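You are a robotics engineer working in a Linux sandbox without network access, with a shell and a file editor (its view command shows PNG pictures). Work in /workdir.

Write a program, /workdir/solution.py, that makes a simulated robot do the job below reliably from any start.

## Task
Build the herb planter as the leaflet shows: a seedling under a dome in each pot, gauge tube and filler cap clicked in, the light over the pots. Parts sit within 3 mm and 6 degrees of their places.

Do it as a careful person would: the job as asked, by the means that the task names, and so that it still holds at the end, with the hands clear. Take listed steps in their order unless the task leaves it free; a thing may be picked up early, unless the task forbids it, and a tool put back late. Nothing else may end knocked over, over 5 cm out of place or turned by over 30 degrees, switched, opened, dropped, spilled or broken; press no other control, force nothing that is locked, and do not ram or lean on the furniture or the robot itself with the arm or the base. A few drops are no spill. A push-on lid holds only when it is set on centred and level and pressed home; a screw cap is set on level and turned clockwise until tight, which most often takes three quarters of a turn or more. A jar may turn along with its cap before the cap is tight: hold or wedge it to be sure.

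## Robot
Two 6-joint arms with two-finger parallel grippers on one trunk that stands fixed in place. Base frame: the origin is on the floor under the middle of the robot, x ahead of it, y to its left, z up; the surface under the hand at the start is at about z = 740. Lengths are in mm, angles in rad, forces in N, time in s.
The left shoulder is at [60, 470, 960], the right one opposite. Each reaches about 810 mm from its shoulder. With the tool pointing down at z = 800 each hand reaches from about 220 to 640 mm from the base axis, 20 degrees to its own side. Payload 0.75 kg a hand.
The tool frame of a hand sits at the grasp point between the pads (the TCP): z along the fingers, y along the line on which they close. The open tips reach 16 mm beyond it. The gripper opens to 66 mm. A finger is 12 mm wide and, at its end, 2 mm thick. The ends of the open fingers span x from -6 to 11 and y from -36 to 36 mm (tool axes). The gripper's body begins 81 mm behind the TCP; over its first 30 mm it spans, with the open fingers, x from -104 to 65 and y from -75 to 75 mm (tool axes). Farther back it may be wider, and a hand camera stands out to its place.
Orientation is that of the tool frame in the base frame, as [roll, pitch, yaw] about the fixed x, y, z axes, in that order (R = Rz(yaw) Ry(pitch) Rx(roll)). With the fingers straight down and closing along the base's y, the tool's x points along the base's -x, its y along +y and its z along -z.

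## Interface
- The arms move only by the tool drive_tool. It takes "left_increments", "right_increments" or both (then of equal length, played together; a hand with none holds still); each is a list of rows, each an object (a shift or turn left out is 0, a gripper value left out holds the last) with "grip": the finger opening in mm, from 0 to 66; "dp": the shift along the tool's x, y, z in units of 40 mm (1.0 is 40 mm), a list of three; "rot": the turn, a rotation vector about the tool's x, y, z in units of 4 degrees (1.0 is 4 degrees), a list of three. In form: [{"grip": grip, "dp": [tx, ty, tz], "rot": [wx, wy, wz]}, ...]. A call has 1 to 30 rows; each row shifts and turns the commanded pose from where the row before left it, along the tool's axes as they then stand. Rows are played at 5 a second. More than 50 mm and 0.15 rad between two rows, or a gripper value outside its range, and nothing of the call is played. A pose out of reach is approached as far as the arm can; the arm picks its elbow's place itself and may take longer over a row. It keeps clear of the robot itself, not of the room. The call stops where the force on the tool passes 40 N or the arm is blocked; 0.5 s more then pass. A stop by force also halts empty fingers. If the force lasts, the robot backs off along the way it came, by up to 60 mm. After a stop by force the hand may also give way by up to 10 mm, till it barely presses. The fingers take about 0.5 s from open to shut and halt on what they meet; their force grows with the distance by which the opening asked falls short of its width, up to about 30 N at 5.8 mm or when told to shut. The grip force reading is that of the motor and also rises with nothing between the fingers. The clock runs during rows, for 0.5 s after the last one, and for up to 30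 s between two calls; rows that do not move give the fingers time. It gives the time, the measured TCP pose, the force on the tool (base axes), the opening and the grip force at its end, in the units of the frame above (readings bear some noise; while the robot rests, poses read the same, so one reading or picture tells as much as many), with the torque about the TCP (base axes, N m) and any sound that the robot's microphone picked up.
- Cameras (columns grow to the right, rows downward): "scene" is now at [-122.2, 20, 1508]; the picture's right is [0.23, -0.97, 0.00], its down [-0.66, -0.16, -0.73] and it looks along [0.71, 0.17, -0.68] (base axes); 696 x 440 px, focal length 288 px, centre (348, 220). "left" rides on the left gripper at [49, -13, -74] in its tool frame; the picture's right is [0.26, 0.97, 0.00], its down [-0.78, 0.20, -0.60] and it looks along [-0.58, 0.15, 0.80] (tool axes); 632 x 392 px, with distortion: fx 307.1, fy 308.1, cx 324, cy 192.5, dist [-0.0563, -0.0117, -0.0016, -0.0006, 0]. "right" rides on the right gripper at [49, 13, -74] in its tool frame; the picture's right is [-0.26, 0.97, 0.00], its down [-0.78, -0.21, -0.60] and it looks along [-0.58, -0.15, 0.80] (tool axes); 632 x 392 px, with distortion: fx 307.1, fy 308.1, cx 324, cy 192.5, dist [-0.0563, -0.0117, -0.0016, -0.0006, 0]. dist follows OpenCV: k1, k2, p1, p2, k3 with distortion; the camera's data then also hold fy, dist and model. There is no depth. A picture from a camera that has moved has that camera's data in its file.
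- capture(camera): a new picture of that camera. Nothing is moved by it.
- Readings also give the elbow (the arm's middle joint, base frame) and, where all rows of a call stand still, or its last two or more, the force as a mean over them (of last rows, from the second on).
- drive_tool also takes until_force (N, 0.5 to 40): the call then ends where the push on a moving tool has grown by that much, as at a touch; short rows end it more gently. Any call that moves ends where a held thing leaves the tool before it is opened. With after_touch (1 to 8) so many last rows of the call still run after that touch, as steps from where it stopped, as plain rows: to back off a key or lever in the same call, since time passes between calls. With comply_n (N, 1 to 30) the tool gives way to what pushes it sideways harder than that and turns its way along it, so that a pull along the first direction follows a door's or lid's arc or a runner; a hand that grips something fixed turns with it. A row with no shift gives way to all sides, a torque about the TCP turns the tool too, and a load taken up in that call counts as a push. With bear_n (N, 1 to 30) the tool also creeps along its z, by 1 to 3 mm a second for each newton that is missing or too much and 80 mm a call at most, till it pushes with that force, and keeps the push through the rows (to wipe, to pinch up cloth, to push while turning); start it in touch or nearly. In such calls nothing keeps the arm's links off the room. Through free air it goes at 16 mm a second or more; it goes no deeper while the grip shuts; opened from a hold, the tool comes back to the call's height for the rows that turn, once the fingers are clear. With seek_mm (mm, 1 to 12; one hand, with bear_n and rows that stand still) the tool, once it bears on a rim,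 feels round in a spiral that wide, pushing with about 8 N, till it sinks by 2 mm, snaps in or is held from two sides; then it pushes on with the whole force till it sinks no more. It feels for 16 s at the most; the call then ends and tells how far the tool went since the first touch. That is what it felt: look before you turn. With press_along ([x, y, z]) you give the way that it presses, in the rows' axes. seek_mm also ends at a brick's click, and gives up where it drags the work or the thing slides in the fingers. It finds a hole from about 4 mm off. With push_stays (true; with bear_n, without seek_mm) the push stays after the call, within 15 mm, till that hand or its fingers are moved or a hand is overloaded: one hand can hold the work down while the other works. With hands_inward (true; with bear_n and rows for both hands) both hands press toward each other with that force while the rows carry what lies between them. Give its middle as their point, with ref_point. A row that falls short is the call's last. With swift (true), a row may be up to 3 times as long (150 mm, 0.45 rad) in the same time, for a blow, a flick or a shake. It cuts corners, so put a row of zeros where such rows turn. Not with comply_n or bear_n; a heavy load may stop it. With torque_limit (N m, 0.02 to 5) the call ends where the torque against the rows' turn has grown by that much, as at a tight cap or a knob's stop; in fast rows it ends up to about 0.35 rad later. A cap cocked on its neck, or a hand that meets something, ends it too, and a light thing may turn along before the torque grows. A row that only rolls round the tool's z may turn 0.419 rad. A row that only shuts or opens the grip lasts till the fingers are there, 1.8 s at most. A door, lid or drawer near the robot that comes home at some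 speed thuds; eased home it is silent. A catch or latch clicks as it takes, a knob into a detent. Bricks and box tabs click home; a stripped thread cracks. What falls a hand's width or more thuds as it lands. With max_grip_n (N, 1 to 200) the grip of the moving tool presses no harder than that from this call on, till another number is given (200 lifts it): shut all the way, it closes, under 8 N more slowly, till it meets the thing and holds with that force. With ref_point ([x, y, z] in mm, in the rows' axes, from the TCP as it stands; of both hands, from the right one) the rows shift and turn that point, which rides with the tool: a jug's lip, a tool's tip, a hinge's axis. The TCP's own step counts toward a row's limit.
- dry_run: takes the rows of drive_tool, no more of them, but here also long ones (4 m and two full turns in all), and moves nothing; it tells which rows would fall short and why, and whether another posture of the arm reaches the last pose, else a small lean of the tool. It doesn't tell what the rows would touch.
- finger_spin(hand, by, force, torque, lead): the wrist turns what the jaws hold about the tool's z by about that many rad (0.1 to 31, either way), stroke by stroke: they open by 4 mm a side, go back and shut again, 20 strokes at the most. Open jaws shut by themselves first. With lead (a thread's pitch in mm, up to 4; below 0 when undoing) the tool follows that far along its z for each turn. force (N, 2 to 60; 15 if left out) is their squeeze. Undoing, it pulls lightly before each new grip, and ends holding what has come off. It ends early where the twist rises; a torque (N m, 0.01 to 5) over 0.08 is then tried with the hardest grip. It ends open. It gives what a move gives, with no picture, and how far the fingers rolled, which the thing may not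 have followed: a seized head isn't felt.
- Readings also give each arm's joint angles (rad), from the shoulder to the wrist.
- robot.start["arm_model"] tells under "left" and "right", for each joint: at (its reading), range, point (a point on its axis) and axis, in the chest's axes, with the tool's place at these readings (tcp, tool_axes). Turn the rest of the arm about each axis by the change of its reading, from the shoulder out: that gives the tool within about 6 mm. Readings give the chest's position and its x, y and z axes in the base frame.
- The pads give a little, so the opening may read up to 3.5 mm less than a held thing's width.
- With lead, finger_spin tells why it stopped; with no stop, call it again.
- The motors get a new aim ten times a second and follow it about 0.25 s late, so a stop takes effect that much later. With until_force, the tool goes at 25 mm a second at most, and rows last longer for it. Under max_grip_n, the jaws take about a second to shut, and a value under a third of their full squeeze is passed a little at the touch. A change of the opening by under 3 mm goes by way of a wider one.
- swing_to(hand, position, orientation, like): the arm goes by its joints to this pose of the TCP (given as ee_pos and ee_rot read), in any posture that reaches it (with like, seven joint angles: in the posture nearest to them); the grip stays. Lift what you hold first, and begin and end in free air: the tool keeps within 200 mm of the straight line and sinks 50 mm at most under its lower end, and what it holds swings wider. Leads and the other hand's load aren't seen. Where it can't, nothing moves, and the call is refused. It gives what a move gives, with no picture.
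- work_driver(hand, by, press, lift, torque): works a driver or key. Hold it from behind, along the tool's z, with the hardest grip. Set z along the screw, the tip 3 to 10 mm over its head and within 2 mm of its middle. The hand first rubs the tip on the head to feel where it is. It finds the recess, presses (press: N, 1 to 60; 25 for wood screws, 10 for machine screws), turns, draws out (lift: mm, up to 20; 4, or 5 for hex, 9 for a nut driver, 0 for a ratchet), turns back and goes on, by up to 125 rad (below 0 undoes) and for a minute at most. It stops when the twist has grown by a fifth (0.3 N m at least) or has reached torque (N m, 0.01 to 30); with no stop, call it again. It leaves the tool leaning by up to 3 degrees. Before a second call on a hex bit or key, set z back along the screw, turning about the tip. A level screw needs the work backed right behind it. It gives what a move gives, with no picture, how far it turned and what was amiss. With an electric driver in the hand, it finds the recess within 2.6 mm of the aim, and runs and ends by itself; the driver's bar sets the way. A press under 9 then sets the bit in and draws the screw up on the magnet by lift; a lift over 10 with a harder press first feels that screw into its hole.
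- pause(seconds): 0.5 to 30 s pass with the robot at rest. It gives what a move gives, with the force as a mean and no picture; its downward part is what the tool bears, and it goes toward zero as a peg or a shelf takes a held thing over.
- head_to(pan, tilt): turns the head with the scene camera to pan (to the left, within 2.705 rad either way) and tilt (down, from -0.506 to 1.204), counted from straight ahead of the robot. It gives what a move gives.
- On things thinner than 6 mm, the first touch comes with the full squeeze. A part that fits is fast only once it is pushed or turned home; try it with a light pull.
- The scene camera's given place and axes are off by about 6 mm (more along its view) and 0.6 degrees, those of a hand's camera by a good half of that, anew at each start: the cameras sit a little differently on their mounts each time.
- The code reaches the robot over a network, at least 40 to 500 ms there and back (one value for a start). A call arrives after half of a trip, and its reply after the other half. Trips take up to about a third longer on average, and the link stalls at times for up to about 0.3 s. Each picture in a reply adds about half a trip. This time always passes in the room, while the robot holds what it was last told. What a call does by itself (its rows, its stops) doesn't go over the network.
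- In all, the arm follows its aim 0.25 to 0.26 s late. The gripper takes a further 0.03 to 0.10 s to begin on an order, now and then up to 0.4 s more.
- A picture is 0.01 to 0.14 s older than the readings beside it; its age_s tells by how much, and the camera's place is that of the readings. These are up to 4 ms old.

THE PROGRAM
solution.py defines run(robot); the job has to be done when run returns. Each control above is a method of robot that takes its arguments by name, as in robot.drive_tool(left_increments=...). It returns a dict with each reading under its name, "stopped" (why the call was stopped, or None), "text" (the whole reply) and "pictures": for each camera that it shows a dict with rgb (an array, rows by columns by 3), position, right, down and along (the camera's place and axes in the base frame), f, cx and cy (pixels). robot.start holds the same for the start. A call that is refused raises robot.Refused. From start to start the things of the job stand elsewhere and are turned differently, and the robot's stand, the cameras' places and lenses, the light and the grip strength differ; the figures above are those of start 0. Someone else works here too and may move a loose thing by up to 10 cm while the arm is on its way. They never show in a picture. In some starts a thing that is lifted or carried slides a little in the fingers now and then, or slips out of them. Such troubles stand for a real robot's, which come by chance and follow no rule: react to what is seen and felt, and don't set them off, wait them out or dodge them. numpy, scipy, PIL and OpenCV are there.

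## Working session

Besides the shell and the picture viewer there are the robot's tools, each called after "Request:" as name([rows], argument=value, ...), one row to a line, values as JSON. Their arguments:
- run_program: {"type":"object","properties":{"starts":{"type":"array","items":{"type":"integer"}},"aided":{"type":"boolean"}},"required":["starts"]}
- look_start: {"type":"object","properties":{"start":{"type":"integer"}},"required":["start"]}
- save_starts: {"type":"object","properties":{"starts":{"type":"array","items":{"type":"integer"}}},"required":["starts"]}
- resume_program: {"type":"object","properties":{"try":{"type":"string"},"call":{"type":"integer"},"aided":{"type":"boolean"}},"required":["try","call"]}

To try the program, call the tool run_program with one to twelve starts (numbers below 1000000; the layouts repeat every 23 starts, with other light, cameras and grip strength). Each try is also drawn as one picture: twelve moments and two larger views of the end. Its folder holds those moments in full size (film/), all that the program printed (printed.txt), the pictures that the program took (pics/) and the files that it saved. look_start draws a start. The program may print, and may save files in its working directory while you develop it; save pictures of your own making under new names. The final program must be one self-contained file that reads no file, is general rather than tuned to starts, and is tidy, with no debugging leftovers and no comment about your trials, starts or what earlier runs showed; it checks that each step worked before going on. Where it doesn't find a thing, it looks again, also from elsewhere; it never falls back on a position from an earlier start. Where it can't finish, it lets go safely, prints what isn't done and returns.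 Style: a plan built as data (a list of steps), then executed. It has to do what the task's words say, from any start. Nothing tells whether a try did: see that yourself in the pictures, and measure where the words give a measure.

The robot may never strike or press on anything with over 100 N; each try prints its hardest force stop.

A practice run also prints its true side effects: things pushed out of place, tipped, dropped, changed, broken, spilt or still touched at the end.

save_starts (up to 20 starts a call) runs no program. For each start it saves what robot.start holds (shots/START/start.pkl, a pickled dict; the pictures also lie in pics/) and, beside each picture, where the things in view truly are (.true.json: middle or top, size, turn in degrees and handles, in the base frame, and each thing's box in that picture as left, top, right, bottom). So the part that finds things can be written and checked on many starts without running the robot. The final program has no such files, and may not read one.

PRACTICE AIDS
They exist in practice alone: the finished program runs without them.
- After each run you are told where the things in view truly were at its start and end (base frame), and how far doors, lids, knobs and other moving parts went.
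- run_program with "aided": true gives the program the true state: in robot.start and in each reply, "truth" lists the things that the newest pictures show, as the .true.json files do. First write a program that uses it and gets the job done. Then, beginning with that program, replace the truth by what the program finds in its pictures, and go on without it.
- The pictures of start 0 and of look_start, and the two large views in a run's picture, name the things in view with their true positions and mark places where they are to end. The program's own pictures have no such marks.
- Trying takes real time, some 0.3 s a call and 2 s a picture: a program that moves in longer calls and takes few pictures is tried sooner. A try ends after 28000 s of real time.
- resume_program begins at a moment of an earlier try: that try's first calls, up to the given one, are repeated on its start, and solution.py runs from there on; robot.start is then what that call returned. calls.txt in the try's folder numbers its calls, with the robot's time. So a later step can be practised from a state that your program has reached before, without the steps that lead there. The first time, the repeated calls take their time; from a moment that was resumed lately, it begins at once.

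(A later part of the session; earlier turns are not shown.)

Request:
run_program(starts=[1,3,4,5,6,7,8,9,10,11,12,13], aided=true)

```text
start 1: the program ran to its end; ended at 1631 s after 720 calls; force stops 0; side effects: none; picture: runs/032_start1/film.png
truly, at the start (base frame, mm): planter trough middle [508.0, 68.0, 770.0], turned -83.0 degrees; planter deck middle [567.0, 524.0, 765.0], turned -169.0 degrees; seedling pot middle [428.0, -346.0, 770.0], turned -107.0 degrees; basil seedling middle [386.0, -69.0, 776.0], turned -152.0 degrees; seedling dome middle [393.0, -217.0, 765.0], turned 134.0 degrees; seedling pot middle [445.0, -146.0, 770.0], turned -90.0 degrees; basil seedling middle [646.0, -4.0, 776.0], turned 132.0 degrees; seedling dome middle [530.0, -225.0, 765.0], turned 102.0 degrees; seedling pot middle [732.0, -291.0, 766.0], turned 22.0 degrees; basil seedling middle [758.0, -189.0, 776.0], turned 89.0 degrees; seedling dome middle [454.0, -474.0, 761.0], turned -55.0 degrees; seedling pot middle [367.0, 95.0, 766.0], turned 90.0 degrees; basil seedling middle [621.0, -347.0, 780.0], turned 80.0 degrees; seedling dome middle [605.0, -221.0, 765.0], turned -90.0 degrees; level float middle [565.0, -340.0, 788.0], turned -90.0 degrees; light post middle [602.0, 367.0, 809.0], turned -84.0 degrees
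truly, at the end (base frame, mm): planter trough middle [335.0, 53.0, 770.0], turned -89.0 degrees; planter deck middle [334.0, 53.0, 812.0], turned -89.0 degrees; seedling pot middle [312.0, 17.0, 789.0], turned -94.0 degrees; basil seedling middle [312.0, 89.0, 802.0], turned -131.0 degrees; seedling dome middle [311.0, 89.0, 829.0], turned -150.0 degrees; seedling pot middle [311.0, 89.0, 789.0], turned -60.0 degrees; basil seedling middle [313.0, 17.0, 802.0], turned 121.0 degrees; seedling dome middle [313.0, -55.0, 829.0], turned 146.0 degrees; seedling pot middle [313.0, -55.0, 789.0], turned 22.0 degrees; basil seedling middle [312.0, -55.0, 802.0], turned 176.0 degrees; seedling dome middle [312.0, 17.0, 829.0], turned 18.0 degrees; seedling pot middle [311.0, 161.0, 789.0], turned 79.0 degrees; basil seedling middle [312.0, 162.0, 802.0], turned 155.0 degrees; seedling dome middle [311.0, 162.0, 829.0], turned -17.0 degrees; level float middle [374.0, -59.0, 790.0], turned -15.0 degrees; light post middle [373.0, 54.0, 870.0], turned -179.0 degrees
Trying again, since the right hand stopped: stopped in row 7 (right hand): the force on the tool changed by as much as was asked; the commanded pose now lies on the row's line, as far along as the tool got.
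Trying again, since the right hand stopped: stopped in row 5 (right hand): the force on the tool changed by as much as was asked; the commanded pose now lies on the row's line, as far along as the tool got.
Trying again, since the right hand stopped: stopped in row 3 (right hand): the force on the tool changed by as much as was asked; the commanded pose now lies on the row's line, as far along as the tool got.
Trying again, since the right hand stopped: stopped in row 4 (right hand): the force on the tool changed by as much as was asked; the commanded pose now lies on the row's line, as far along as the tool got.
Trying again, since the right hand stopped: stopped in row 6 (right hand): the force on the tool changed by as much as was asked; the commanded pose now lies on the row's line, as far along as the tool got.
undone [] cpu 175

start 3: the program ran to its end; ended at 1564 s after 680 calls; force stops 0; side effects: none; picture: runs/032_start3/film.png
truly, at the start (base frame, mm): planter trough middle [457.0, -35.0, 770.0], turned -93.0 degrees; planter deck middle [535.0, 431.0, 763.0], turned 169.0 degrees; seedling pot middle [322.0, -76.0, 766.0], turned -122.0 degrees; basil seedling middle [525.0, -317.0, 780.0], turned 35.0 degrees; seedling dome middle [331.0, -157.0, 761.0], turned 134.0 degrees; seedling pot middle [519.0, -245.0, 770.0], turned 177.0 degrees; basil seedling middle [618.0, -555.0, 776.0], turned 73.0 degrees; seedling dome middle [600.0, -236.0, 765.0], turned 145.0 degrees; seedling pot middle [617.0, -123.0, 766.0], turned 28.0 degrees; basil seedling middle [476.0, -374.0, 780.0], turned -90.0 degrees; seedling dome middle [728.0, -397.0, 761.0], turned -113.0 degrees; seedling pot middle [411.0, -245.0, 770.0],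 turned 68.0 degrees; basil seedling middle [447.0, -510.0, 776.0], turned -95.0 degrees; seedling dome middle [680.0, -295.0, 761.0], turned 125.0 degrees; level float middle [565.0, -440.0, 788.0], turned -90.0 degrees; light post middle [634.0, 278.0, 809.0], turned -101.0 degrees
truly, at the end (base frame, mm): planter trough middle [350.0, -43.0, 770.0], turned -89.0 degrees; planter deck middle [350.0, -43.0, 812.0], turned -89.0 degrees; seedling pot middle [327.0, -7.0, 789.0], turned -122.0 degrees; basil seedling middle [327.0, -7.0, 802.0], turned 69.0 degrees; seedling dome middle [327.0, -8.0, 829.0], turned 141.0 degrees; seedling pot middle [327.0, 66.0, 789.0], turned -137.0 degrees; basil seedling middle [327.0, 66.0, 802.0], turned 141.0 degrees; seedling dome middle [327.0, 66.0, 829.0], turned -156.0 degrees; seedling pot middle [329.0, -151.0, 789.0], turned -2.0 degrees; basil seedling middle [328.0, -79.0, 802.0], turned -54.0 degrees; seedling dome middle [330.0, -151.0, 829.0], turned -115.0 degrees; seedling pot middle [328.0, -78.0, 789.0], turned 87.0 degrees; basil seedling middle [329.0, -151.0, 802.0], turned -70.0 degrees; seedling dome middle [329.0, -78.0, 829.0], turned -160.0 degrees; level float middle [389.0, -155.0, 790.0], turned -74.0 degrees; light post middle [388.0, -42.0, 870.0], turned -180.0 degrees
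Trying again, since the trough has moved.
Trying again, since the trough has moved.
Trying again, since the right hand stopped: stopped in row 6 (right hand): the force on the tool changed by as much as was asked; the commanded pose now lies on the row's line, as far along as the tool got.
Trying again, since the right hand stopped: stopped in row 3 (right hand): the force on the tool changed by as much as was asked; the commanded pose now lies on the row's line, as far along as the tool got.
undone [] cpu 159

start 4: the program ran to its end; ended at 1403 s after 686 calls; force stops 0; side effects: none; picture: runs/032_start4/film.png
truly, at the start (base frame, mm): planter trough middle [495.0, 36.0, 770.0], turned -93.0 degrees; planter deck middle [459.0, 460.0, 765.0], turned -2.0 degrees; seedling pot middle [345.0, -98.0, 766.0], turned -55.0 degrees; basil seedling middle [577.0, -461.0, 776.0], turned -44.0 degrees; seedling dome middle [426.0, -343.0, 765.0], turned -154.0 degrees; seedling pot middle [572.0, -294.0, 770.0], turned 1.0 degrees; basil seedling middle [383.0, -506.0, 776.0], turned 111.0 degrees; seedling dome middle [361.0, -25.0, 761.0], turned 88.0 degrees; seedling pot middle [300.0, -179.0, 766.0], turned -4.0 degrees; basil seedling middle [608.0, -44.0, 776.0], turned 13.0 degrees; seedling dome middle [500.0, -338.0, 765.0], turned 69.0 degrees; seedling pot middle [446.0, -266.0, 770.0], turned -21.0 degrees; basil seedling middle [740.0, -431.0, 776.0], turned -55.0 degrees; seedling dome middle [783.0, -356.0, 761.0], turned -155.0 degrees; level float middle [565.0, -390.0, 788.0], turned -90.0 degrees; light post middle [612.0, 283.0, 809.0], turned -93.0 degrees
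truly, at the end (base frame, mm): planter trough middle [403.0, 10.0, 770.0], turned -61.0 degrees; planter deck middle [403.0, 9.0, 812.0], turned -61.0 degrees; seedling pot middle [366.0, 31.0, 789.0], turned -27.0 degrees; basil seedling middle [331.0, 94.0, 802.0], turned -17.0 degrees; seedling dome middle [366.0, 31.0, 829.0], turned -167.0 degrees; seedling pot middle [331.0, 93.0, 789.0], turned 61.0 degrees; basil seedling middle [367.0, 31.0, 802.0], turned 126.0 degrees; seedling dome middle [401.0, -33.0, 829.0], turned 41.0 degrees; seedling pot middle [401.0, -33.0, 789.0], turned 23.0 degrees; basil seedling middle [436.0, -95.0, 802.0], turned 19.0 degrees; seedling dome middle [331.0, 93.0, 829.0], turned 69.0 degrees; seedling pot middle [436.0, -95.0, 789.0], turned 29.0 degrees; basil seedling middle [401.0, -33.0, 802.0], turned 18.0 degrees; seedling dome middle [436.0, -94.0, 829.0], turned -58.0 degrees; level float middle [491.0, -70.0, 790.0], turned -45.0 degrees; light post middle [437.0, 28.0, 870.0], turned -151.0 degrees
Trying again, since the left hand stopped: stopped in row 6 (left hand): the force on the tool changed by as much as was asked; the commanded pose now lies on the row's line, as far along as the tool got.
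Trying again, since the right hand stopped: stopped in row 5 (right hand): the force on the tool changed by as much as was asked; the commanded pose now lies on the row's line, as far along as the tool got.
Trying again, since the right hand stopped: stopped in row 5 (right hand): the force on the tool changed by as much as was asked; the commanded pose now lies on the row's line, as far along as the tool got.
Trying again, since the right hand stopped: stopped in row 5 (right hand): the force on the tool changed by as much as was asked; the commanded pose now lies on the row's line, as far along as the tool got.
undone [] cpu 182

start 5: the program ran to its end; ended at 1365 s after 687 calls; force stops 0; side effects: none; picture: runs/032_start5/film.png
truly, at the start (base frame, mm): planter trough middle [414.0, 31.0, 770.0], turned -88.0 degrees; planter deck middle [510.0, 461.0, 765.0], turned 153.0 degrees; seedling pot middle [315.0, -196.0, 770.0], turned -90.0 degrees; basil seedling middle [271.0, 5.0, 776.0], turned -160.0 degrees; seedling dome middle [329.0, -346.0, 765.0], turned 44.0 degrees; seedling pot middle [459.0, -482.0, 766.0], turned -140.0 degrees; basil seedling middle [424.0, -348.0, 780.0], turned -177.0 degrees; seedling dome middle [522.0, -190.0, 765.0], turned 103.0 degrees; seedling pot middle [648.0, -383.0, 766.0], turned -142.0 degrees; basil seedling middle [317.0, -448.0, 776.0], turned -173.0 degrees; seedling dome middle [555.0, -261.0, 765.0], turned -98.0 degrees; seedling pot middle [550.0, 54.0, 766.0], turned -154.0 degrees; basil seedling middle [388.0, -230.0, 780.0], turned 102.0 degrees; seedling dome middle [552.0, -48.0, 761.0], turned 67.0 degrees; level float middle [515.0, -390.0, 788.0], turned -90.0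 degrees; light post middle [547.0, 279.0, 809.0], turned -90.0 degrees
truly, at the end (base frame, mm): planter trough middle [290.0, 2.0, 770.0], turned -91.0 degrees; planter deck middle [289.0, 2.0, 812.0], turned -91.0 degrees; seedling pot middle [267.0, -34.0, 789.0], turned -87.0 degrees; basil seedling middle [270.0, 111.0, 802.0], turned -146.0 degrees; seedling dome middle [266.0, -34.0, 829.0], turned 57.0 degrees; seedling pot middle [268.0, 39.0, 789.0], turned -112.0 degrees; basil seedling middle [267.0, -33.0, 802.0], turned -126.0 degrees; seedling dome middle [268.0, 39.0, 829.0], turned 135.0 degrees; seedling pot middle [269.0, 112.0, 789.0], turned -68.0 degrees; basil seedling middle [267.0, -105.0, 802.0], turned -125.0 degrees; seedling dome middle [269.0, 111.0, 829.0], turned -25.0 degrees; seedling pot middle [266.0, -105.0, 789.0], turned 175.0 degrees; basil seedling middle [267.0, 39.0, 802.0], turned 117.0 degrees; seedling dome middle [266.0, -105.0, 829.0], turned 35.0 degrees; level float middle [325.0, -110.0, 790.0], turned -61.0 degrees; light post middle [328.0, 2.0, 870.0], turned 179.0 degrees
Trying again, since the left hand stopped: stopped in row 6 (left hand): the force on the tool changed by as much as was asked; the commanded pose now lies on the row's line, as far along as the tool got.
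Trying again, since the left hand stopped: stopped in row 4 (left hand): the force on the tool changed by as much as was asked; the commanded pose now lies on the row's line, as far along as the tool got.
Trying again, since the right hand stopped: stopped in row 5 (right hand): the force on the tool changed by as much as was asked; the commanded pose now lies on the row's line, as far along as the tool got.
Trying again, since the right hand stopped: stopped in row 4 (right hand): the force on the tool changed by as much as was asked; the commanded pose now lies on the row's line, as far along as the tool got.
Trying again, since the right hand stopped: stopped in row 4 (right hand): the force on the tool changed by as much as was asked; the commanded pose now lies on the row's line, as far along as the tool got.
undone [] cpu 155

start 6: the program ran to its end; ended at 1703 s after 736 calls; force stops 0; side effects: none; picture: runs/032_start6/film.png
truly, at the start (base frame, mm): planter trough middle [512.0, 18.0, 770.0], turned -90.0 degrees; planter deck middle [483.0, 443.0, 763.0], turned -179.0 degrees; seedling pot middle [530.0, -516.0, 766.0], turned -1.0 degrees; basil seedling middle [329.0, -368.0, 780.0], turned 122.0 degrees; seedling dome middle [736.0, -266.0, 761.0], turned -4.0 degrees; seedling pot middle [381.0, -138.0, 766.0], turned -99.0 degrees; basil seedling middle [567.0, -240.0, 780.0], turned 99.0 degrees; seedling dome middle [620.0, -102.0, 761.0], turned 2.0 degrees; seedling pot middle [476.0, -191.0, 770.0], turned -171.0 degrees; basil seedling middle [617.0, -1.0, 776.0], turned 28.0 degrees; seedling dome middle [575.0, -308.0, 765.0], turned 61.0 degrees; seedling pot middle [339.0, -24.0, 766.0], turned -51.0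 degrees; basil seedling middle [376.0, -499.0, 776.0], turned 6.0 degrees; seedling dome middle [463.0, -459.0, 761.0], turned -19.0 degrees; level float middle [553.0, -386.0, 788.0], turned -89.0 degrees; light post middle [610.0, 312.0, 809.0], turned -89.0 degrees
truly, at the end (base frame, mm): planter trough middle [336.0, 3.0, 770.0], turned -90.0 degrees; planter deck middle [336.0, 3.0, 812.0], turned -90.0 degrees; seedling pot middle [314.0, -33.0, 789.0], turned 34.0 degrees; basil seedling middle [315.0, -32.0, 802.0], turned 153.0 degrees; seedling dome middle [313.0, -105.0, 829.0], turned -23.0 degrees; seedling pot middle [313.0, 111.0, 789.0], turned 1.0 degrees; basil seedling middle [313.0, 111.0, 802.0], turned 153.0 degrees; seedling dome middle [315.0, -34.0, 829.0], turned -10.0 degrees; seedling pot middle [314.0, 40.0, 789.0], turned -135.0 degrees; basil seedling middle [313.0, -106.0, 802.0], turned 39.0 degrees; seedling dome middle [313.0, 110.0, 829.0], turned 136.0 degrees; seedling pot middle [313.0, -105.0, 789.0], turned -49.0 degrees; basil seedling middle [314.0, 39.0, 802.0], turned 117.0 degrees; seedling dome middle [314.0, 40.0, 829.0], turned 81.0 degrees; level float middle [373.0, -109.0, 790.0], turned -57.0 degrees; light post middle [374.0, 4.0, 870.0], turned 180.0 degrees
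Trying again, since the right hand stopped: stopped in row 4 (right hand): the force on the tool changed by as much as was asked; the commanded pose now lies on the row's line, as far along as the tool got.
Trying again, since the right hand stopped: stopped in row 4 (right hand): the force on the tool changed by as much as was asked; the commanded pose now lies on the row's line, as far along as the tool got.
Trying again, since the filler cap has popped out.
Trying again, since the left hand stopped: stopped in row 7 (left hand): the force on the tool changed by as much as was asked; the commanded pose now lies on the row's line, as far along as the tool got.
Trying again, since the left hand stopped: stopped in row 6 (left hand): the force on the tool changed by as much as was asked; the commanded pose now lies on the row's line, as far along as the tool got.
Trying again, since the left hand stopped: stopped in row 7 (left hand): the force on the tool changed by as much as was asked; the commanded pose now lies on the row's line, as far along as the tool got.
Trying again, since the left hand stopped: stopped in row 4 (left hand): the force on the tool changed by as much as was asked; the commanded pose now lies on the row's line, as far along as the tool got.
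Trying again, since the right hand stopped: stopped in row 7 (right hand): the force on the tool changed by as much as was asked; the commanded pose now lies on the row's line, as far along as the tool got.
Trying again, since the right hand stopped: stopped in row 6 (right hand): the force on the tool changed by as much as was asked; the commanded pose now lies on the row's line, as far along as the tool got.
Trying again, since the right hand stopped: stopped in row 8 (right hand): the force on the tool changed by as much as was asked; the commanded pose now lies on the row's line, as far along as the tool got.
undone [] cpu 197

start 7: the program ran to its end; ended at 1420 s after 654 calls; force stops 0; side effects: none; picture: runs/032_start7/film.png
truly, at the start (base frame, mm): planter trough middle [416.0, 97.0, 770.0], turned -34.0 degrees; planter deck middle [476.0, 457.0, 763.0], turned 174.0 degrees; seedling pot middle [305.0, -94.0, 766.0], turned 111.0 degrees; basil seedling middle [354.0, -179.0, 780.0], turned -97.0 degrees; seedling dome middle [463.0, -320.0, 765.0], turned -154.0 degrees; seedling pot middle [530.0, -284.0, 770.0], turned -91.0 degrees; basil seedling middle [452.0, -509.0, 776.0], turned 120.0 degrees; seedling dome middle [516.0, -462.0, 761.0], turned 83.0 degrees; seedling pot middle [475.0, -196.0, 770.0], turned -90.0 degrees; basil seedling middle [450.0, -75.0, 776.0], turned 83.0 degrees; seedling dome middle [700.0, -301.0, 761.0], turned -70.0 degrees; seedling pot middle [556.0, -138.0, 766.0], turned -134.0 degrees; basil seedling middle [393.0, -274.0, 780.0], turned 30.0 degrees; seedling dome middle [663.0, -460.0, 761.0], turned -152.0 degrees; level float middle [515.0, -390.0, 788.0], turned -90.0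 degrees; light post middle [588.0, 312.0, 809.0], turned -96.0 degrees
truly, at the end (base frame, mm): planter trough middle [400.0, -8.0, 770.0], turned -29.0 degrees; planter deck middle [400.0, -8.0, 812.0], turned -29.0 degrees; seedling pot middle [483.0, -80.0, 789.0], turned 112.0 degrees; basil seedling middle [357.0, -10.0, 802.0], turned -99.0 degrees; seedling dome middle [420.0, -46.0, 829.0], turned -110.0 degrees; seedling pot middle [358.0, -11.0, 789.0], turned -74.0 degrees; basil seedling middle [421.0, -45.0, 802.0], turned 158.0 degrees; seedling dome middle [483.0, -80.0, 829.0], turned 133.0 degrees; seedling pot middle [420.0, -45.0, 789.0], turned -60.0 degrees; basil seedling middle [295.0, 26.0, 802.0], turned 73.0 degrees; seedling dome middle [295.0, 26.0, 829.0], turned -10.0 degrees; seedling pot middle [295.0, 26.0, 789.0], turned -102.0 degrees; basil seedling middle [482.0, -80.0, 802.0], turned 67.0 degrees; seedling dome middle [358.0, -10.0, 829.0], turned -112.0 degrees; light post middle [419.0, 26.0, 870.0], turned -119.0 degrees; grow light middle [402.0, -4.0, 925.0], turned -29.0 degrees
Trying again, since the right hand stopped: stopped in row 7 (right hand): the force on the tool changed by as much as was asked; the commanded pose now lies on the row's line, as far along as the tool got.
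Trying again, since the right hand stopped: stopped in row 5 (right hand): the force on the tool changed by as much as was asked; the commanded pose now lies on the row's line, as far along as the tool got.
undone [] cpu 159

start 8: the program ran to its end; ended at 1464 s after 693 calls; force stops 0; side effects: none; picture: runs/032_start8/film.png
truly, at the start (base frame, mm): planter trough middle [497.0, 89.0, 770.0], turned -93.0 degrees; planter deck middle [467.0, 490.0, 763.0], turned 177.0 degrees; seedling pot middle [714.0, -275.0, 766.0], turned -84.0 degrees; basil seedling middle [543.0, -278.0, 780.0], turned -116.0 degrees; seedling dome middle [440.0, -241.0, 765.0], turned -162.0 degrees; seedling pot middle [328.0, -439.0, 766.0], turned -142.0 degrees; basil seedling middle [721.0, -341.0, 776.0], turned -90.0 degrees; seedling dome middle [416.0, -423.0, 761.0], turned -150.0 degrees; seedling pot middle [501.0, -394.0, 766.0], turned 145.0 degrees; basil seedling middle [576.0, -470.0, 776.0], turned 108.0 degrees; seedling dome middle [347.0, -11.0, 761.0], turned -114.0 degrees; seedling pot middle [353.0, 86.0, 766.0], turned -133.0 degrees; basil seedling middle [449.0, -172.0, 780.0], turned -103.0 degrees; seedling dome middle [636.0, 20.0, 761.0], turned 20.0 degrees; level float middle [565.0, -340.0, 788.0], turned -90.0 degrees; light post middle [585.0, 350.0, 809.0], turned -93.0 degrees
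truly, at the end (base frame, mm): planter trough middle [340.0, 60.0, 770.0], turned -90.0 degrees; planter deck middle [340.0, 59.0, 812.0], turned -90.0 degrees; seedling pot middle [319.0, -49.0, 789.0], turned -84.0 degrees; basil seedling middle [318.0, 96.0, 802.0], turned -106.0 degrees; seedling dome middle [318.0, 167.0, 829.0], turned -176.0 degrees; seedling pot middle [317.0, 23.0, 789.0], turned -138.0 degrees; basil seedling middle [318.0, 167.0, 802.0], turned -42.0 degrees; seedling dome middle [317.0, 23.0, 829.0], turned -149.0 degrees; seedling pot middle [318.0, 95.0, 789.0], turned 158.0 degrees; basil seedling middle [319.0, -48.0, 802.0], turned 152.0 degrees; seedling dome middle [318.0, 95.0, 829.0], turned -164.0 degrees; seedling pot middle [317.0, 168.0, 789.0], turned -179.0 degrees; basil seedling middle [318.0, 22.0, 802.0], turned -58.0 degrees; seedling dome middle [319.0, -49.0, 829.0], turned 35.0 degrees; level float middle [379.0, -52.0, 790.0], turned -58.0 degrees; light post middle [378.0, 60.0, 870.0], turned -180.0 degrees
Trying again, since the right hand stopped: stopped in row 4 (right hand): the force on the tool changed by as much as was asked; the commanded pose now lies on the row's line, as far along as the tool got.
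Trying again, since the pot has moved.
Trying again, since the right hand stopped: stopped in row 3 (right hand): the force on the tool changed by as much as was asked; the commanded pose now lies on the row's line, as far along as the tool got.
Trying again, since the right hand stopped: stopped in row 3 (right hand): the force on the tool changed by as much as was asked; the commanded pose now lies on the row's line, as far along as the tool got.
undone [] cpu 166

start 9: the program ran to its end; ended at 649 s after 201 calls; force stops 0; side effects: none; picture: runs/032_start9/film.png
truly, at the start (base frame, mm): planter trough middle [492.0, 88.0, 770.0], turned -94.0 degrees; planter deck middle [501.0, 515.0, 765.0], turned 26.0 degrees; seedling pot middle [344.0, -81.0, 766.0], turned 78.0 degrees; basil seedling middle [338.0, -304.0, 780.0], turned 158.0 degrees; seedling dome middle [424.0, -450.0, 761.0], turned 78.0 degrees; seedling pot middle [760.0, -321.0, 766.0], turned 99.0 degrees; basil seedling middle [612.0, -87.0, 776.0], turned 167.0 degrees; seedling dome middle [475.0, -195.0, 765.0], turned -81.0 degrees; seedling pot middle [334.0, 152.0, 766.0], turned 13.0 degrees; basil seedling middle [359.0, -9.0, 776.0], turned 147.0 degrees; seedling dome middle [541.0, -284.0, 765.0], turned -68.0 degrees; seedling pot middle [519.0, -412.0, 766.0], turned 86.0 degrees; basil seedling middle [574.0, -183.0, 780.0], turned -139.0 degrees; seedling dome middle [297.0, -199.0, 761.0], turned 177.0 degrees; level float middle [565.0, -340.0, 788.0], turned -90.0 degrees; light post middle [598.0, 336.0, 809.0], turned -85.0 degrees
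truly, at the end (base frame, mm): planter trough middle [492.0, 88.0, 770.0], turned -94.0 degrees; planter deck middle [501.0, 515.0, 765.0], turned 26.0 degrees; seedling pot middle [344.0, -81.0, 766.0], turned 78.0 degrees; basil seedling middle [338.0, -304.0, 780.0], turned 158.0 degrees; seedling dome middle [424.0, -450.0, 761.0], turned 78.0 degrees; seedling pot middle [760.0, -321.0, 766.0], turned 99.0 degrees; basil seedling middle [612.0, -87.0, 776.0], turned 167.0 degrees; seedling dome middle [475.0, -195.0, 765.0], turned -81.0 degrees; seedling pot middle [334.0, 152.0, 766.0], turned 13.0 degrees; basil seedling middle [359.0, -9.0, 776.0], turned 147.0 degrees; seedling dome middle [541.0, -284.0, 765.0], turned -68.0 degrees; seedling pot middle [519.0, -412.0, 766.0], turned 86.0 degrees; basil seedling middle [574.0, -183.0, 780.0], turned -139.0 degrees; seedling dome middle [297.0, -199.0, 761.0], turned 177.0 degrees; level float middle [565.0, -340.0, 788.0], turned -90.0 degrees; light post middle [598.0, 336.0, 809.0], turned -85.0 degrees
The pot is nowhere to be seen.
FAILED site_trough
The pot is nowhere to be seen.
FAILED deck
undone ['deck', 'float', 'filler cap', 'gauge tube', 'pot 1', 'pot 2', 'pot 3', 'pot 4', 'seedling 1', 'seedling 2', 'seedling 3', 'seedling 4', 'dome 1', 'dome 2', 'dome 3', 'dome 4', 'post', 'lamp'] cpu 346

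start 10: the program ran to its end; ended at 1303 s after 645 calls; force stops 0; side effects: none; picture: runs/032_start10/film.png
truly, at the start (base frame, mm): planter trough middle [502.0, -29.0, 770.0], turned -87.0 degrees; planter deck middle [486.0, 434.0, 765.0], turned -180.0 degrees; seedling pot middle [328.0, -531.0, 766.0], turned -173.0 degrees; basil seedling middle [562.0, -506.0, 776.0], turned -175.0 degrees; seedling dome middle [334.0, 20.0, 761.0], turned 173.0 degrees; seedling pot middle [375.0, -247.0, 770.0], turned -54.0 degrees; basil seedling middle [611.0, -385.0, 780.0], turned 126.0 degrees; seedling dome middle [445.0, -321.0, 765.0], turned -90.0 degrees; seedling pot middle [631.0, -157.0, 766.0], turned -107.0 degrees; basil seedling middle [515.0, -436.0, 780.0], turned -24.0 degrees; seedling dome middle [502.0, -326.0, 765.0], turned 5.0 degrees; seedling pot middle [365.0, -150.0, 766.0], turned 119.0 degrees; basil seedling middle [402.0, -520.0, 776.0], turned 119.0 degrees; seedling dome middle [551.0, -240.0, 765.0], turned 18.0 degrees; level float middle [565.0, -440.0, 788.0], turned -90.0 degrees; light post middle [651.0, 258.0, 809.0], turned -90.0 degrees
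truly, at the end (base frame, mm): planter trough middle [340.0, -36.0, 770.0], turned -91.0 degrees; planter deck middle [340.0, -36.0, 812.0], turned -91.0 degrees; seedling pot middle [318.0, 0.0, 789.0], turned -141.0 degrees; basil seedling middle [317.0, -72.0, 802.0], turned -145.0 degrees; seedling dome middle [319.0, 73.0, 829.0], turned -175.0 degrees; seedling pot middle [319.0, 72.0, 789.0], turned -68.0 degrees; basil seedling middle [320.0, 72.0, 802.0], turned -174.0 degrees; seedling dome middle [318.0, 0.0, 829.0], turned -59.0 degrees; seedling pot middle [316.0, -144.0, 789.0], turned -124.0 degrees; basil seedling middle [316.0, -145.0, 802.0], turned 7.0 degrees; seedling dome middle [317.0, -72.0, 829.0], turned 35.0 degrees; seedling pot middle [317.0, -72.0, 789.0], turned 132.0 degrees; basil seedling middle [317.0, 0.0, 802.0], turned 149.0 degrees; seedling dome middle [316.0, -144.0, 829.0], turned 45.0 degrees; light post middle [378.0, -37.0, 870.0], turned 179.0 degrees; grow light middle [345.0, -36.0, 925.0], turned -91.0 degrees
Trying again, since the right hand stopped: stopped in row 5 (right hand): the force on the tool changed by as much as was asked; the commanded pose now lies on the row's line, as far along as the tool got.
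Trying again, since the right hand stopped: stopped in row 6 (right hand): the force on the tool changed by as much as was asked; the commanded pose now lies on the row's line, as far along as the tool got.
Trying again, since the right hand stopped: stopped in row 5 (right hand): the force on the tool changed by as much as was asked; the commanded pose now lies on the row's line, as far along as the tool got.
undone [] cpu 159

start 11: the program ran to its end; ended at 1650 s after 783 calls; force stops 0; side effects: none; picture: runs/032_start11/film.png
truly, at the start (base frame, mm): planter trough middle [455.0, 75.0, 770.0], turned -90.0 degrees; planter deck middle [417.0, 535.0, 764.0], turned 37.0 degrees; seedling pot middle [318.0, -265.0, 770.0], turned -102.0 degrees; basil seedling middle [337.0, -435.0, 776.0], turned 7.0 degrees; seedling dome middle [329.0, -7.0, 761.0], turned 34.0 degrees; seedling pot middle [467.0, -271.0, 770.0], turned 70.0 degrees; basil seedling middle [766.0, -352.0, 776.0], turned 38.0 degrees; seedling dome middle [348.0, 70.0, 761.0], turned 48.0 degrees; seedling pot middle [489.0, -186.0, 770.0], turned 49.0 degrees; basil seedling middle [394.0, -440.0, 776.0], turned 65.0 degrees; seedling dome middle [464.0, -450.0, 761.0], turned -14.0 degrees; seedling pot middle [347.0, -155.0, 770.0], turned 77.0 degrees; basil seedling middle [700.0, -286.0, 776.0], turned -176.0 degrees; seedling dome middle [558.0, 0.0, 761.0], turned -3.0 degrees; level float middle [515.0, -340.0, 788.0], turned -90.0 degrees; light post middle [560.0, 315.0, 809.0], turned -90.0 degrees
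truly, at the end (base frame, mm): planter trough middle [364.0, 62.0, 770.0], turned -60.0 degrees; planter deck middle [365.0, 62.0, 812.0], turned -60.0 degrees; seedling pot middle [400.0, -43.0, 789.0], turned -104.0 degrees; basil seedling middle [364.0, 21.0, 802.0], turned -8.0 degrees; seedling dome middle [364.0, 21.0, 829.0], turned 84.0 degrees; seedling pot middle [327.0, 82.0, 789.0], turned 118.0 degrees; basil seedling middle [400.0, -42.0, 802.0], turned 127.0 degrees; seedling dome middle [292.0, 144.0, 829.0], turned 4.0 degrees; seedling pot middle [292.0, 144.0, 789.0], turned -172.0 degrees; basil seedling middle [328.0, 83.0, 802.0], turned 78.0 degrees; seedling dome middle [326.0, 82.0, 829.0], turned -15.0 degrees; seedling pot middle [364.0, 20.0, 789.0], turned 105.0 degrees; basil seedling middle [293.0, 143.0, 802.0], turned -92.0 degrees; seedling dome middle [400.0, -43.0, 829.0], turned 7.0 degrees; level float middle [454.0, -16.0, 790.0], turned -44.0 degrees; light post middle [398.0, 81.0, 870.0], turned -150.0 degrees
Trying again, since the left hand stopped: stopped in row 7 (left hand): the force on the tool changed by as much as was asked; the commanded pose now lies on the row's line, as far along as the tool got.
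Trying again, since the right hand stopped: stopped in row 3 (right hand): the force on the tool changed by as much as was asked; the commanded pose now lies on the row's line, as far along as the tool got.
Trying again, since the right hand stopped: stopped in row 3 (right hand): the force on the tool changed by as much as was asked; the commanded pose now lies on the row's line, as far along as the tool got.
Trying again, since the right hand stopped: stopped in row 5 (right hand): the force on the tool changed by as much as was asked; the commanded pose now lies on the row's line, as far along as the tool got.
Trying again, since the right hand stopped: stopped in row 6 (right hand): the force on the tool changed by as much as was asked; the commanded pose now lies on the row's line, as far along as the tool got.
Trying again, since the right hand stopped: stopped in row 6 (right hand): the force on the tool changed by as much as was asked; the commanded pose now lies on the row's line, as far along as the tool got.
Trying again, since the right hand stopped: stopped in row 3 (right hand): the force on the tool changed by as much as was asked; the commanded pose now lies on the row's line, as far along as the tool got.
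Trying again, since the left hand stopped: stopped in row 8 (left hand): the force on the tool changed by as much as was asked; the commanded pose now lies on the row's line, as far along as the tool got.
undone [] cpu 223

start 12: the program ran to its end; ended at 1398 s after 665 calls; force stops 0; side effects: none; picture: runs/032_start12/film.png
truly, at the start (base frame, mm): planter trough middle [457.0, 51.0, 770.0], turned -77.0 degrees; planter deck middle [485.0, 454.0, 763.0], turned 177.0 degrees; seedling pot middle [297.0, -30.0, 766.0], turned 38.0 degrees; basil seedling middle [473.0, -212.0, 780.0], turned -141.0 degrees; seedling dome middle [335.0, -394.0, 765.0], turned 34.0 degrees; seedling pot middle [395.0, -196.0, 770.0], turned -90.0 degrees; basil seedling middle [294.0, -192.0, 780.0], turned -80.0 degrees; seedling dome middle [395.0, -271.0, 765.0], turned -90.0 degrees; seedling pot middle [293.0, -115.0, 766.0], turned 67.0 degrees; basil seedling middle [736.0, -287.0, 776.0], turned -43.0 degrees; seedling dome middle [421.0, -473.0, 761.0], turned -81.0 degrees; seedling pot middle [316.0, -288.0, 770.0], turned 159.0 degrees; basil seedling middle [705.0, -378.0, 776.0], turned -87.0 degrees; seedling dome middle [550.0, -528.0, 761.0], turned 160.0 degrees; level float middle [515.0, -390.0, 788.0], turned -90.0 degrees; light post middle [603.0, 314.0, 809.0], turned -93.0 degrees
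truly, at the end (base frame, mm): planter trough middle [390.0, -11.0, 770.0], turned -30.0 degrees; planter deck middle [391.0, -11.0, 812.0], turned -30.0 degrees; seedling pot middle [472.0, -85.0, 789.0], turned 44.0 degrees; basil seedling middle [472.0, -85.0, 802.0], turned -111.0 degrees; seedling dome middle [348.0, -13.0, 829.0], turned 110.0 degrees; seedling pot middle [286.0, 23.0, 789.0], turned -74.0 degrees; basil seedling middle [410.0, -48.0, 802.0], turned -94.0 degrees; seedling dome middle [410.0, -49.0, 829.0], turned -47.0 degrees; seedling pot middle [410.0, -49.0, 789.0], turned 54.0 degrees; basil seedling middle [349.0, -13.0, 802.0], turned -39.0 degrees; seedling dome middle [286.0, 23.0, 829.0], turned -51.0 degrees; seedling pot middle [348.0, -13.0, 789.0], turned -122.0 degrees; basil seedling middle [287.0, 23.0, 802.0], turned -58.0 degrees; seedling dome middle [472.0, -85.0, 829.0], turned -156.0 degrees; light post middle [410.0, 22.0, 870.0], turned -120.0 degrees; grow light middle [393.0, -7.0, 925.0], turned -30.0 degrees
Trying again, since the right hand stopped: stopped in row 7 (right hand): the force on the tool changed by as much as was asked; the commanded pose now lies on the row's line, as far along as the tool got.
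Trying again, since the right hand stopped: stopped in row 7 (right hand): the force on the tool changed by as much as was asked; the commanded pose now lies on the row's line, as far along as the tool got.
Trying again, since the right hand stopped: stopped in row 8 (right hand): the force on the tool changed by as much as was asked; the commanded pose now lies on the row's line, as far along as the tool got.
undone [] cpu 154

start 13: the program ran to its end; ended at 1704 s after 843 calls; force stops 0; side effects: none; picture: runs/032_start13/film.png
truly, at the start (base frame, mm): planter trough middle [501.0, 79.0, 770.0], turned -90.0 degrees; planter deck middle [598.0, 471.0, 765.0], turned 179.0 degrees; seedling pot middle [407.0, -158.0, 770.0], turned -98.0 degrees; basil seedling middle [343.0, -243.0, 780.0], turned -157.0 degrees; seedling dome middle [380.0, -411.0, 761.0], turned -103.0 degrees; seedling pot middle [560.0, -218.0, 770.0], turned -83.0 degrees; basil seedling middle [516.0, -296.0, 780.0], turned 77.0 degrees; seedling dome middle [633.0, -414.0, 761.0], turned -64.0 degrees; seedling pot middle [378.0, 55.0, 766.0], turned -155.0 degrees; basil seedling middle [325.0, -54.0, 776.0], turned 177.0 degrees; seedling dome middle [711.0, -195.0, 761.0], turned -128.0 degrees; seedling pot middle [507.0, -143.0, 770.0], turned -152.0 degrees; basil seedling middle [726.0, -348.0, 776.0], turned 28.0 degrees; seedling dome middle [608.0, 11.0, 761.0], turned -98.0 degrees; level float middle [565.0, -340.0, 788.0], turned -90.0 degrees; light post middle [609.0, 314.0, 809.0], turned -94.0 degrees
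truly, at the end (base frame, mm): planter trough middle [336.0, 51.0, 770.0], turned -91.0 degrees; planter deck middle [335.0, 51.0, 812.0], turned -91.0 degrees; seedling pot middle [313.0, 14.0, 789.0], turned -83.0 degrees; basil seedling middle [313.0, 15.0, 802.0], turned -142.0 degrees; seedling dome middle [313.0, 86.0, 829.0], turned 106.0 degrees; seedling pot middle [313.0, 86.0, 789.0], turned -29.0 degrees; basil seedling middle [314.0, 159.0, 802.0], turned 170.0 degrees; seedling dome middle [313.0, 159.0, 829.0], turned 45.0 degrees; seedling pot middle [314.0, 159.0, 789.0], turned -158.0 degrees; basil seedling middle [314.0, 87.0, 802.0], turned -138.0 degrees; seedling dome middle [313.0, 14.0, 829.0], turned -116.0 degrees; seedling pot middle [312.0, -57.0, 789.0], turned -126.0 degrees; basil seedling middle [313.0, -56.0, 802.0], turned 27.0 degrees; seedling dome middle [312.0, -58.0, 829.0], turned -60.0 degrees; level float middle [372.0, -62.0, 790.0], turned -61.0 degrees; light post middle [374.0, 50.0, 870.0], turned 179.0 degrees
Trying again, since the left hand stopped: stopped in row 3 (left hand): the force on the tool changed by as much as was asked; the commanded pose now lies on the row's line, as far along as the tool got.
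Trying again, since the trough has moved.
Trying again, since the trough has moved.
Trying again, since the right hand stopped: stopped in row 6 (right hand): the force on the tool changed by as much as was asked; the commanded pose now lies on the row's line, as far along as the tool got.
Trying again, since the right hand stopped: stopped in row 4 (right hand): the force on the tool changed by as much as was asked; the commanded pose now lies on the row's line, as far along as the tool got.
Trying again, since the right hand stopped: stopped in row 6 (right hand): the force on the tool changed by as much as was asked; the commanded pose now lies on the row's line, as far along as the tool got.
Trying again, since the right hand stopped: stopped in row 4 (right hand): the force on the tool changed by as much as was asked; the commanded pose now lies on the row's line, as far along as the tool got.
Trying again, since the right hand stopped: stopped in row 5 (right hand): the force on the tool changed by as much as was asked; the commanded pose now lies on the row's line, as far along as the tool got.
Trying again, since the right hand stopped: stopped in row 4 (right hand): the force on the tool changed by as much as was asked; the commanded pose now lies on the row's line, as far along as the tool got.
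Trying again, since the right hand stopped: stopped in row 7 (right hand): the force on the tool changed by as much as was asked; the commanded pose now lies on the row's line, as far along as the tool got.
Trying again, since the right hand stopped: stopped in row 8 (right hand): the force on the tool changed by as much as was asked; the commanded pose now lies on the row's line, as far along as the tool got.
undone [] cpu 196
```

```bash
cd /workdir/dev; awk '{print}' /tmp/mon.txt | awk 'NR%10==1' | cut -c1-110; for d in ../runs/032*; do grep -h -B1 -A0 "TROUBLE the .* hand stopped" $d/trace.txt | grep -v "TROUBLE\|^--" | sed 's/| stopped.*//; s/stopped in.*//' | tr -s ' ' | cut -c1-120; done | head -70
```

```text
04:16:21 360 3624 0.03 
04:21:22 1840 2144 4.08 230 230 230 195 193 187 104 104 104 104 104 104 
04:26:22 2402 1581 4.18 275 201 197 196 195 194 193 193 192 192 191 185 
04:31:23 2167 1817 0.94 201 199 198 197 196 195 195 194 194 193 186 169 
04:36:23 2160 1824 1.08 202 199 198 198 196 195 195 194 194 193 186 169 
04:41:23 2042 1942 0.91 202 199 199 199 196 196 195 195 194 193 187 
04:46:23 2042 1942 1.00 203 200 200 200 197 196 196 196 195 194 188 
04:51:24 2072 1912 1.05 204 201 200 200 197 197 197 196 196 195 189 
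04:56:24 2084 1899 1.02 205 202 201 201 198 198 197 197 197 195 189 
05:01:25 1306 2678 0.75 205 202 198 198 196 190 
05:06:25 697 3287 0.22 206 199 
247 584s r 7 {'until_force': 7} [311.1 86.2 838.5] F [-2.7 -6.5 -1.4] gap 48.8 32.9 
348 795s r 5 {'until_force': 7} [309.2 157.4 832.6] F [ 2.4 7.2 -1.1] gap 30.4 33.1 
450 1028s r 7 {'until_force': 7} [ 750.9 -182.3 805.6] F [ 2.3 1.5 -1.4] gap 47.4 0.1 
500 1142s r 8 {'until_force': 7} [308.4 158.8 868.6] F [ 1.1 4.6 -1.1] gap 42.1 33.1 
532 1208s r 6 {'until_force': 7} [308.1 158.5 849.5] F [-1. -2.8 -0.3] gap 41.9 32.9 
460 934s r 6 {'until_force': 7} [322.2 -2.4 869. ] F [-3.6 -6.3 -1.9] gap 41.7 33.2 
479 967s r 7 {'until_force': 7} [ 473.3 -134.4 791.3] F [-0.5 -0.5 -0.1] gap 57.6 0.1 
488 981s r 7 {'until_force': 7} [ 473. -134.6 791.9] F [ 0.8 0.4 -0.9] gap 57.6 0.1 
69 177s l 7 {'until_force': 7} [347.3 76.9 789.3] F [ 0.6 -2. -1.1] gap 58.1 0.0 
213 493s r 6 {'until_force': 7} [ 655.9 -150. 810.2] F [ 3.5 2.5 -0.9] gap 32.4 0.0 
265 592s r 6 {'until_force': 7} [286.8 147.4 864.1] F [ -3.5 -10.7 -1.6] gap 48.8 32.9 
323 708s r 5 {'until_force': 7} [322.5 87.1 821.5] F [-0.6 -2. -0.7] gap 49.1 32.7 
468 992s r 6 {'until_force': 7} [325.5 89.3 831. ] F [-2.5 -6.7 -1.2] gap 30.0 33.1 
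543 1148s r 6 {'until_force': 7} [ 760.9 -346.2 818.5] F [-8.6 -2.4 -0.4] gap 47.6 0.0 
552 1167s r 7 {'until_force': 7} [ 761.9 -347.3 840.9] F [0. 0.1 0.6] gap 47.6 0.0 
688 1452s l 8 {'until_force': 7} [562.1 13.2 773. ] F [ 3.5 -2. -1.3] gap 57.7 0.0 
215 491s r 7 {'until_force': 7} [469.3 -81.4 839.5] F [ 2.2 2.4 -0.3] gap 48.4 32.5 
406 857s r 7 {'until_force': 7} [ 732.2 -285.6 803.3] F [-4.8 -1.3 0.3] gap 47.2 0.0 
416 874s r 8 {'until_force': 7} [ 731.4 -286.5 800.8] F [ 6.6 2.2 -0.8] gap 47.2 0.1 
50 122s l 6 {'until_force': 7} [377. 54.4 808.7] F [-2.6 3.9 -1.1] gap 66.1 0.0 
231 510s r 7 {'until_force': 7} [ 716.7 -275.4 794.5] F [ 2.8 -0.2 -1.3] gap 32.5 0.0 
241 526s r 7 {'until_force': 7} [ 717. -275.3 802.2] F [-8.7 -2.4 0.4] gap 32.5 0.1 
347 728s r 6 {'until_force': 7} [313.2 15.7 855.7] F [3.7 5.9 0.4] gap 48.6 25.4 
430 880s r 8 {'until_force': 7} [317.4 154. 861.3] F [-0.5 -0.7 -1.8] gap 30.4 24.8 
462 941s r 5 {'until_force': 7} [317.2 154.2 837.9] F [-0.7 -3.4 -0.4] gap 30.4 25.1 
545 1098s r 5 {'until_force': 7} [313.3 14. 841.4] F [-2.3 -5.4 -1.4] gap 30.4 25.1 
589 1179s r 7 {'until_force': 7} [ 722.8 -353.8 800.6] F [-8.4 -1.3 0.7] gap 47.2 0.1 
663 1329s r 8 {'until_force': 7} [313.5 83.6 859.2] F [-0.5 -2.4 -0.7] gap 41.6 24.5 
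267 640s r 6 {'until_force': 7} [322.9 64. 834.3] F [0.9 5.4 0.1] gap 48.7 21.4 
548 1248s r 7 {'until_force': 7} [ 675.7 -295.6 802.9] F [-5.1 -1. -1.2] gap 57.7 0.0 
73 174s l 6 {'until_force': 7} [428.7 35.2 790.3] F [-3.3 3. 0. ] gap 17.9 0.0 
284 591s r 5 {'until_force': 7} [404.6 -40.5 821.7] F [-0.5 -0.5 -0.7] gap 49.1 27.4 
439 886s r 7 {'until_force': 7} [609.8 -48.9 826.2] F [-4.4 -2.2 -0.9] gap 47.3 0.1 
449 908s r 7 {'until_force': 7} [610.7 -50.1 823.8] F [-7.6 -1.9 0.4] gap 47.3 0.0 
295 612s l 6 {'until_force': 7} [ 262.4 -104.9 825.2] F [-1.2 0. 0.2] gap 48.7 32.6 
333 681s l 6 {'until_force': 7} [ 261. -109. 831.4] F [ 0.8 -0.2 -1.5] gap 49.0 32.6 
490 974s r 5 {'until_force': 7} [267. 112.1 850. ] F [ 0.8 2.9 -0.3] gap 41.5 33.2 
497 987s r 5 {'until_force': 7} [427.3 -71.8 777.5] F [ 1.8 1.4 -0.2] gap 41.5 33.2 
604 1186s r 6 {'until_force': 7} [547.8 -50.9 776.4] F [ 5.3 4.2 -2.5] gap 58.0 0.1 
73 190s r 4 {'until_force': 7} [ 606.8 -454.9 807.9] F [ 3.2 -0.1 -0.6] gap 48.6 22.3 
80 202s r 4 {'until_force': 7} [ 607.1 -456.1 806.3] F [ 4.6 0.1 -1. ] gap 48.6 22.1 
461 1061s l 7 {'until_force': 7} [611.9 -0.1 815.8] F [-5.1 4.8 -0.6] gap 47.9 0.1 
470 1084s l 7 {'until_force': 7} [610.5 -0.3 819.3] F [-4. 3. -1.8] gap 47.9 0.1 
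481 1112s l 8 {'until_force': 7} [609.4 0.5 797. ] F [ 4.7 -4.7 -1.9] gap 47.9 0.1 
490 1135s l 7 {'until_force': 7} [610.8 -0.3 823.8] F [-3.7 3.1 -0.2] gap 47.9 0.0 
597 1386s r 8 {'until_force': 7} [ 612.7 -100.5 777.3] F [-2.3 -0.1 -0.6] gap 57.8 0.1 
606 1403s r 6 {'until_force': 7} [ 612.8 -100.3 786.8] F [-0.5 -0.4 0.2] gap 57.8 0.1 
616 1422s r 8 {'until_force': 7} [ 612.9 -100.5 771.4] F [ 3.7 2.3 -1. ] gap 57.8 0.1 
307 689s r 7 {'until_force': 7} [484.4 -78.5 865.3] F [-3.4 -2.2 -1.2] gap 30.4 33.1 
340 752s r 6 {'until_force': 7} [483.6 -80.2 838.9] F [ 2.8 2.3 -1. ] gap 30.3 33.3 
140 330s r 8 {'until_force': 7} [ 563.2 -340.1 843.6] F [-2.1 -1.1 -1.9] gap 20.2 0.0 
289 632s r 5 {'until_force': 7} [316.3 94.9 831.4] F [4.3 9.4 0.6] gap 49.3 23.0 
296 645s r 4 {'until_force': 7} [484.4 -67. 809.7] F [ 4.3 3.7 -0.9] gap 49.3 22.7 
```

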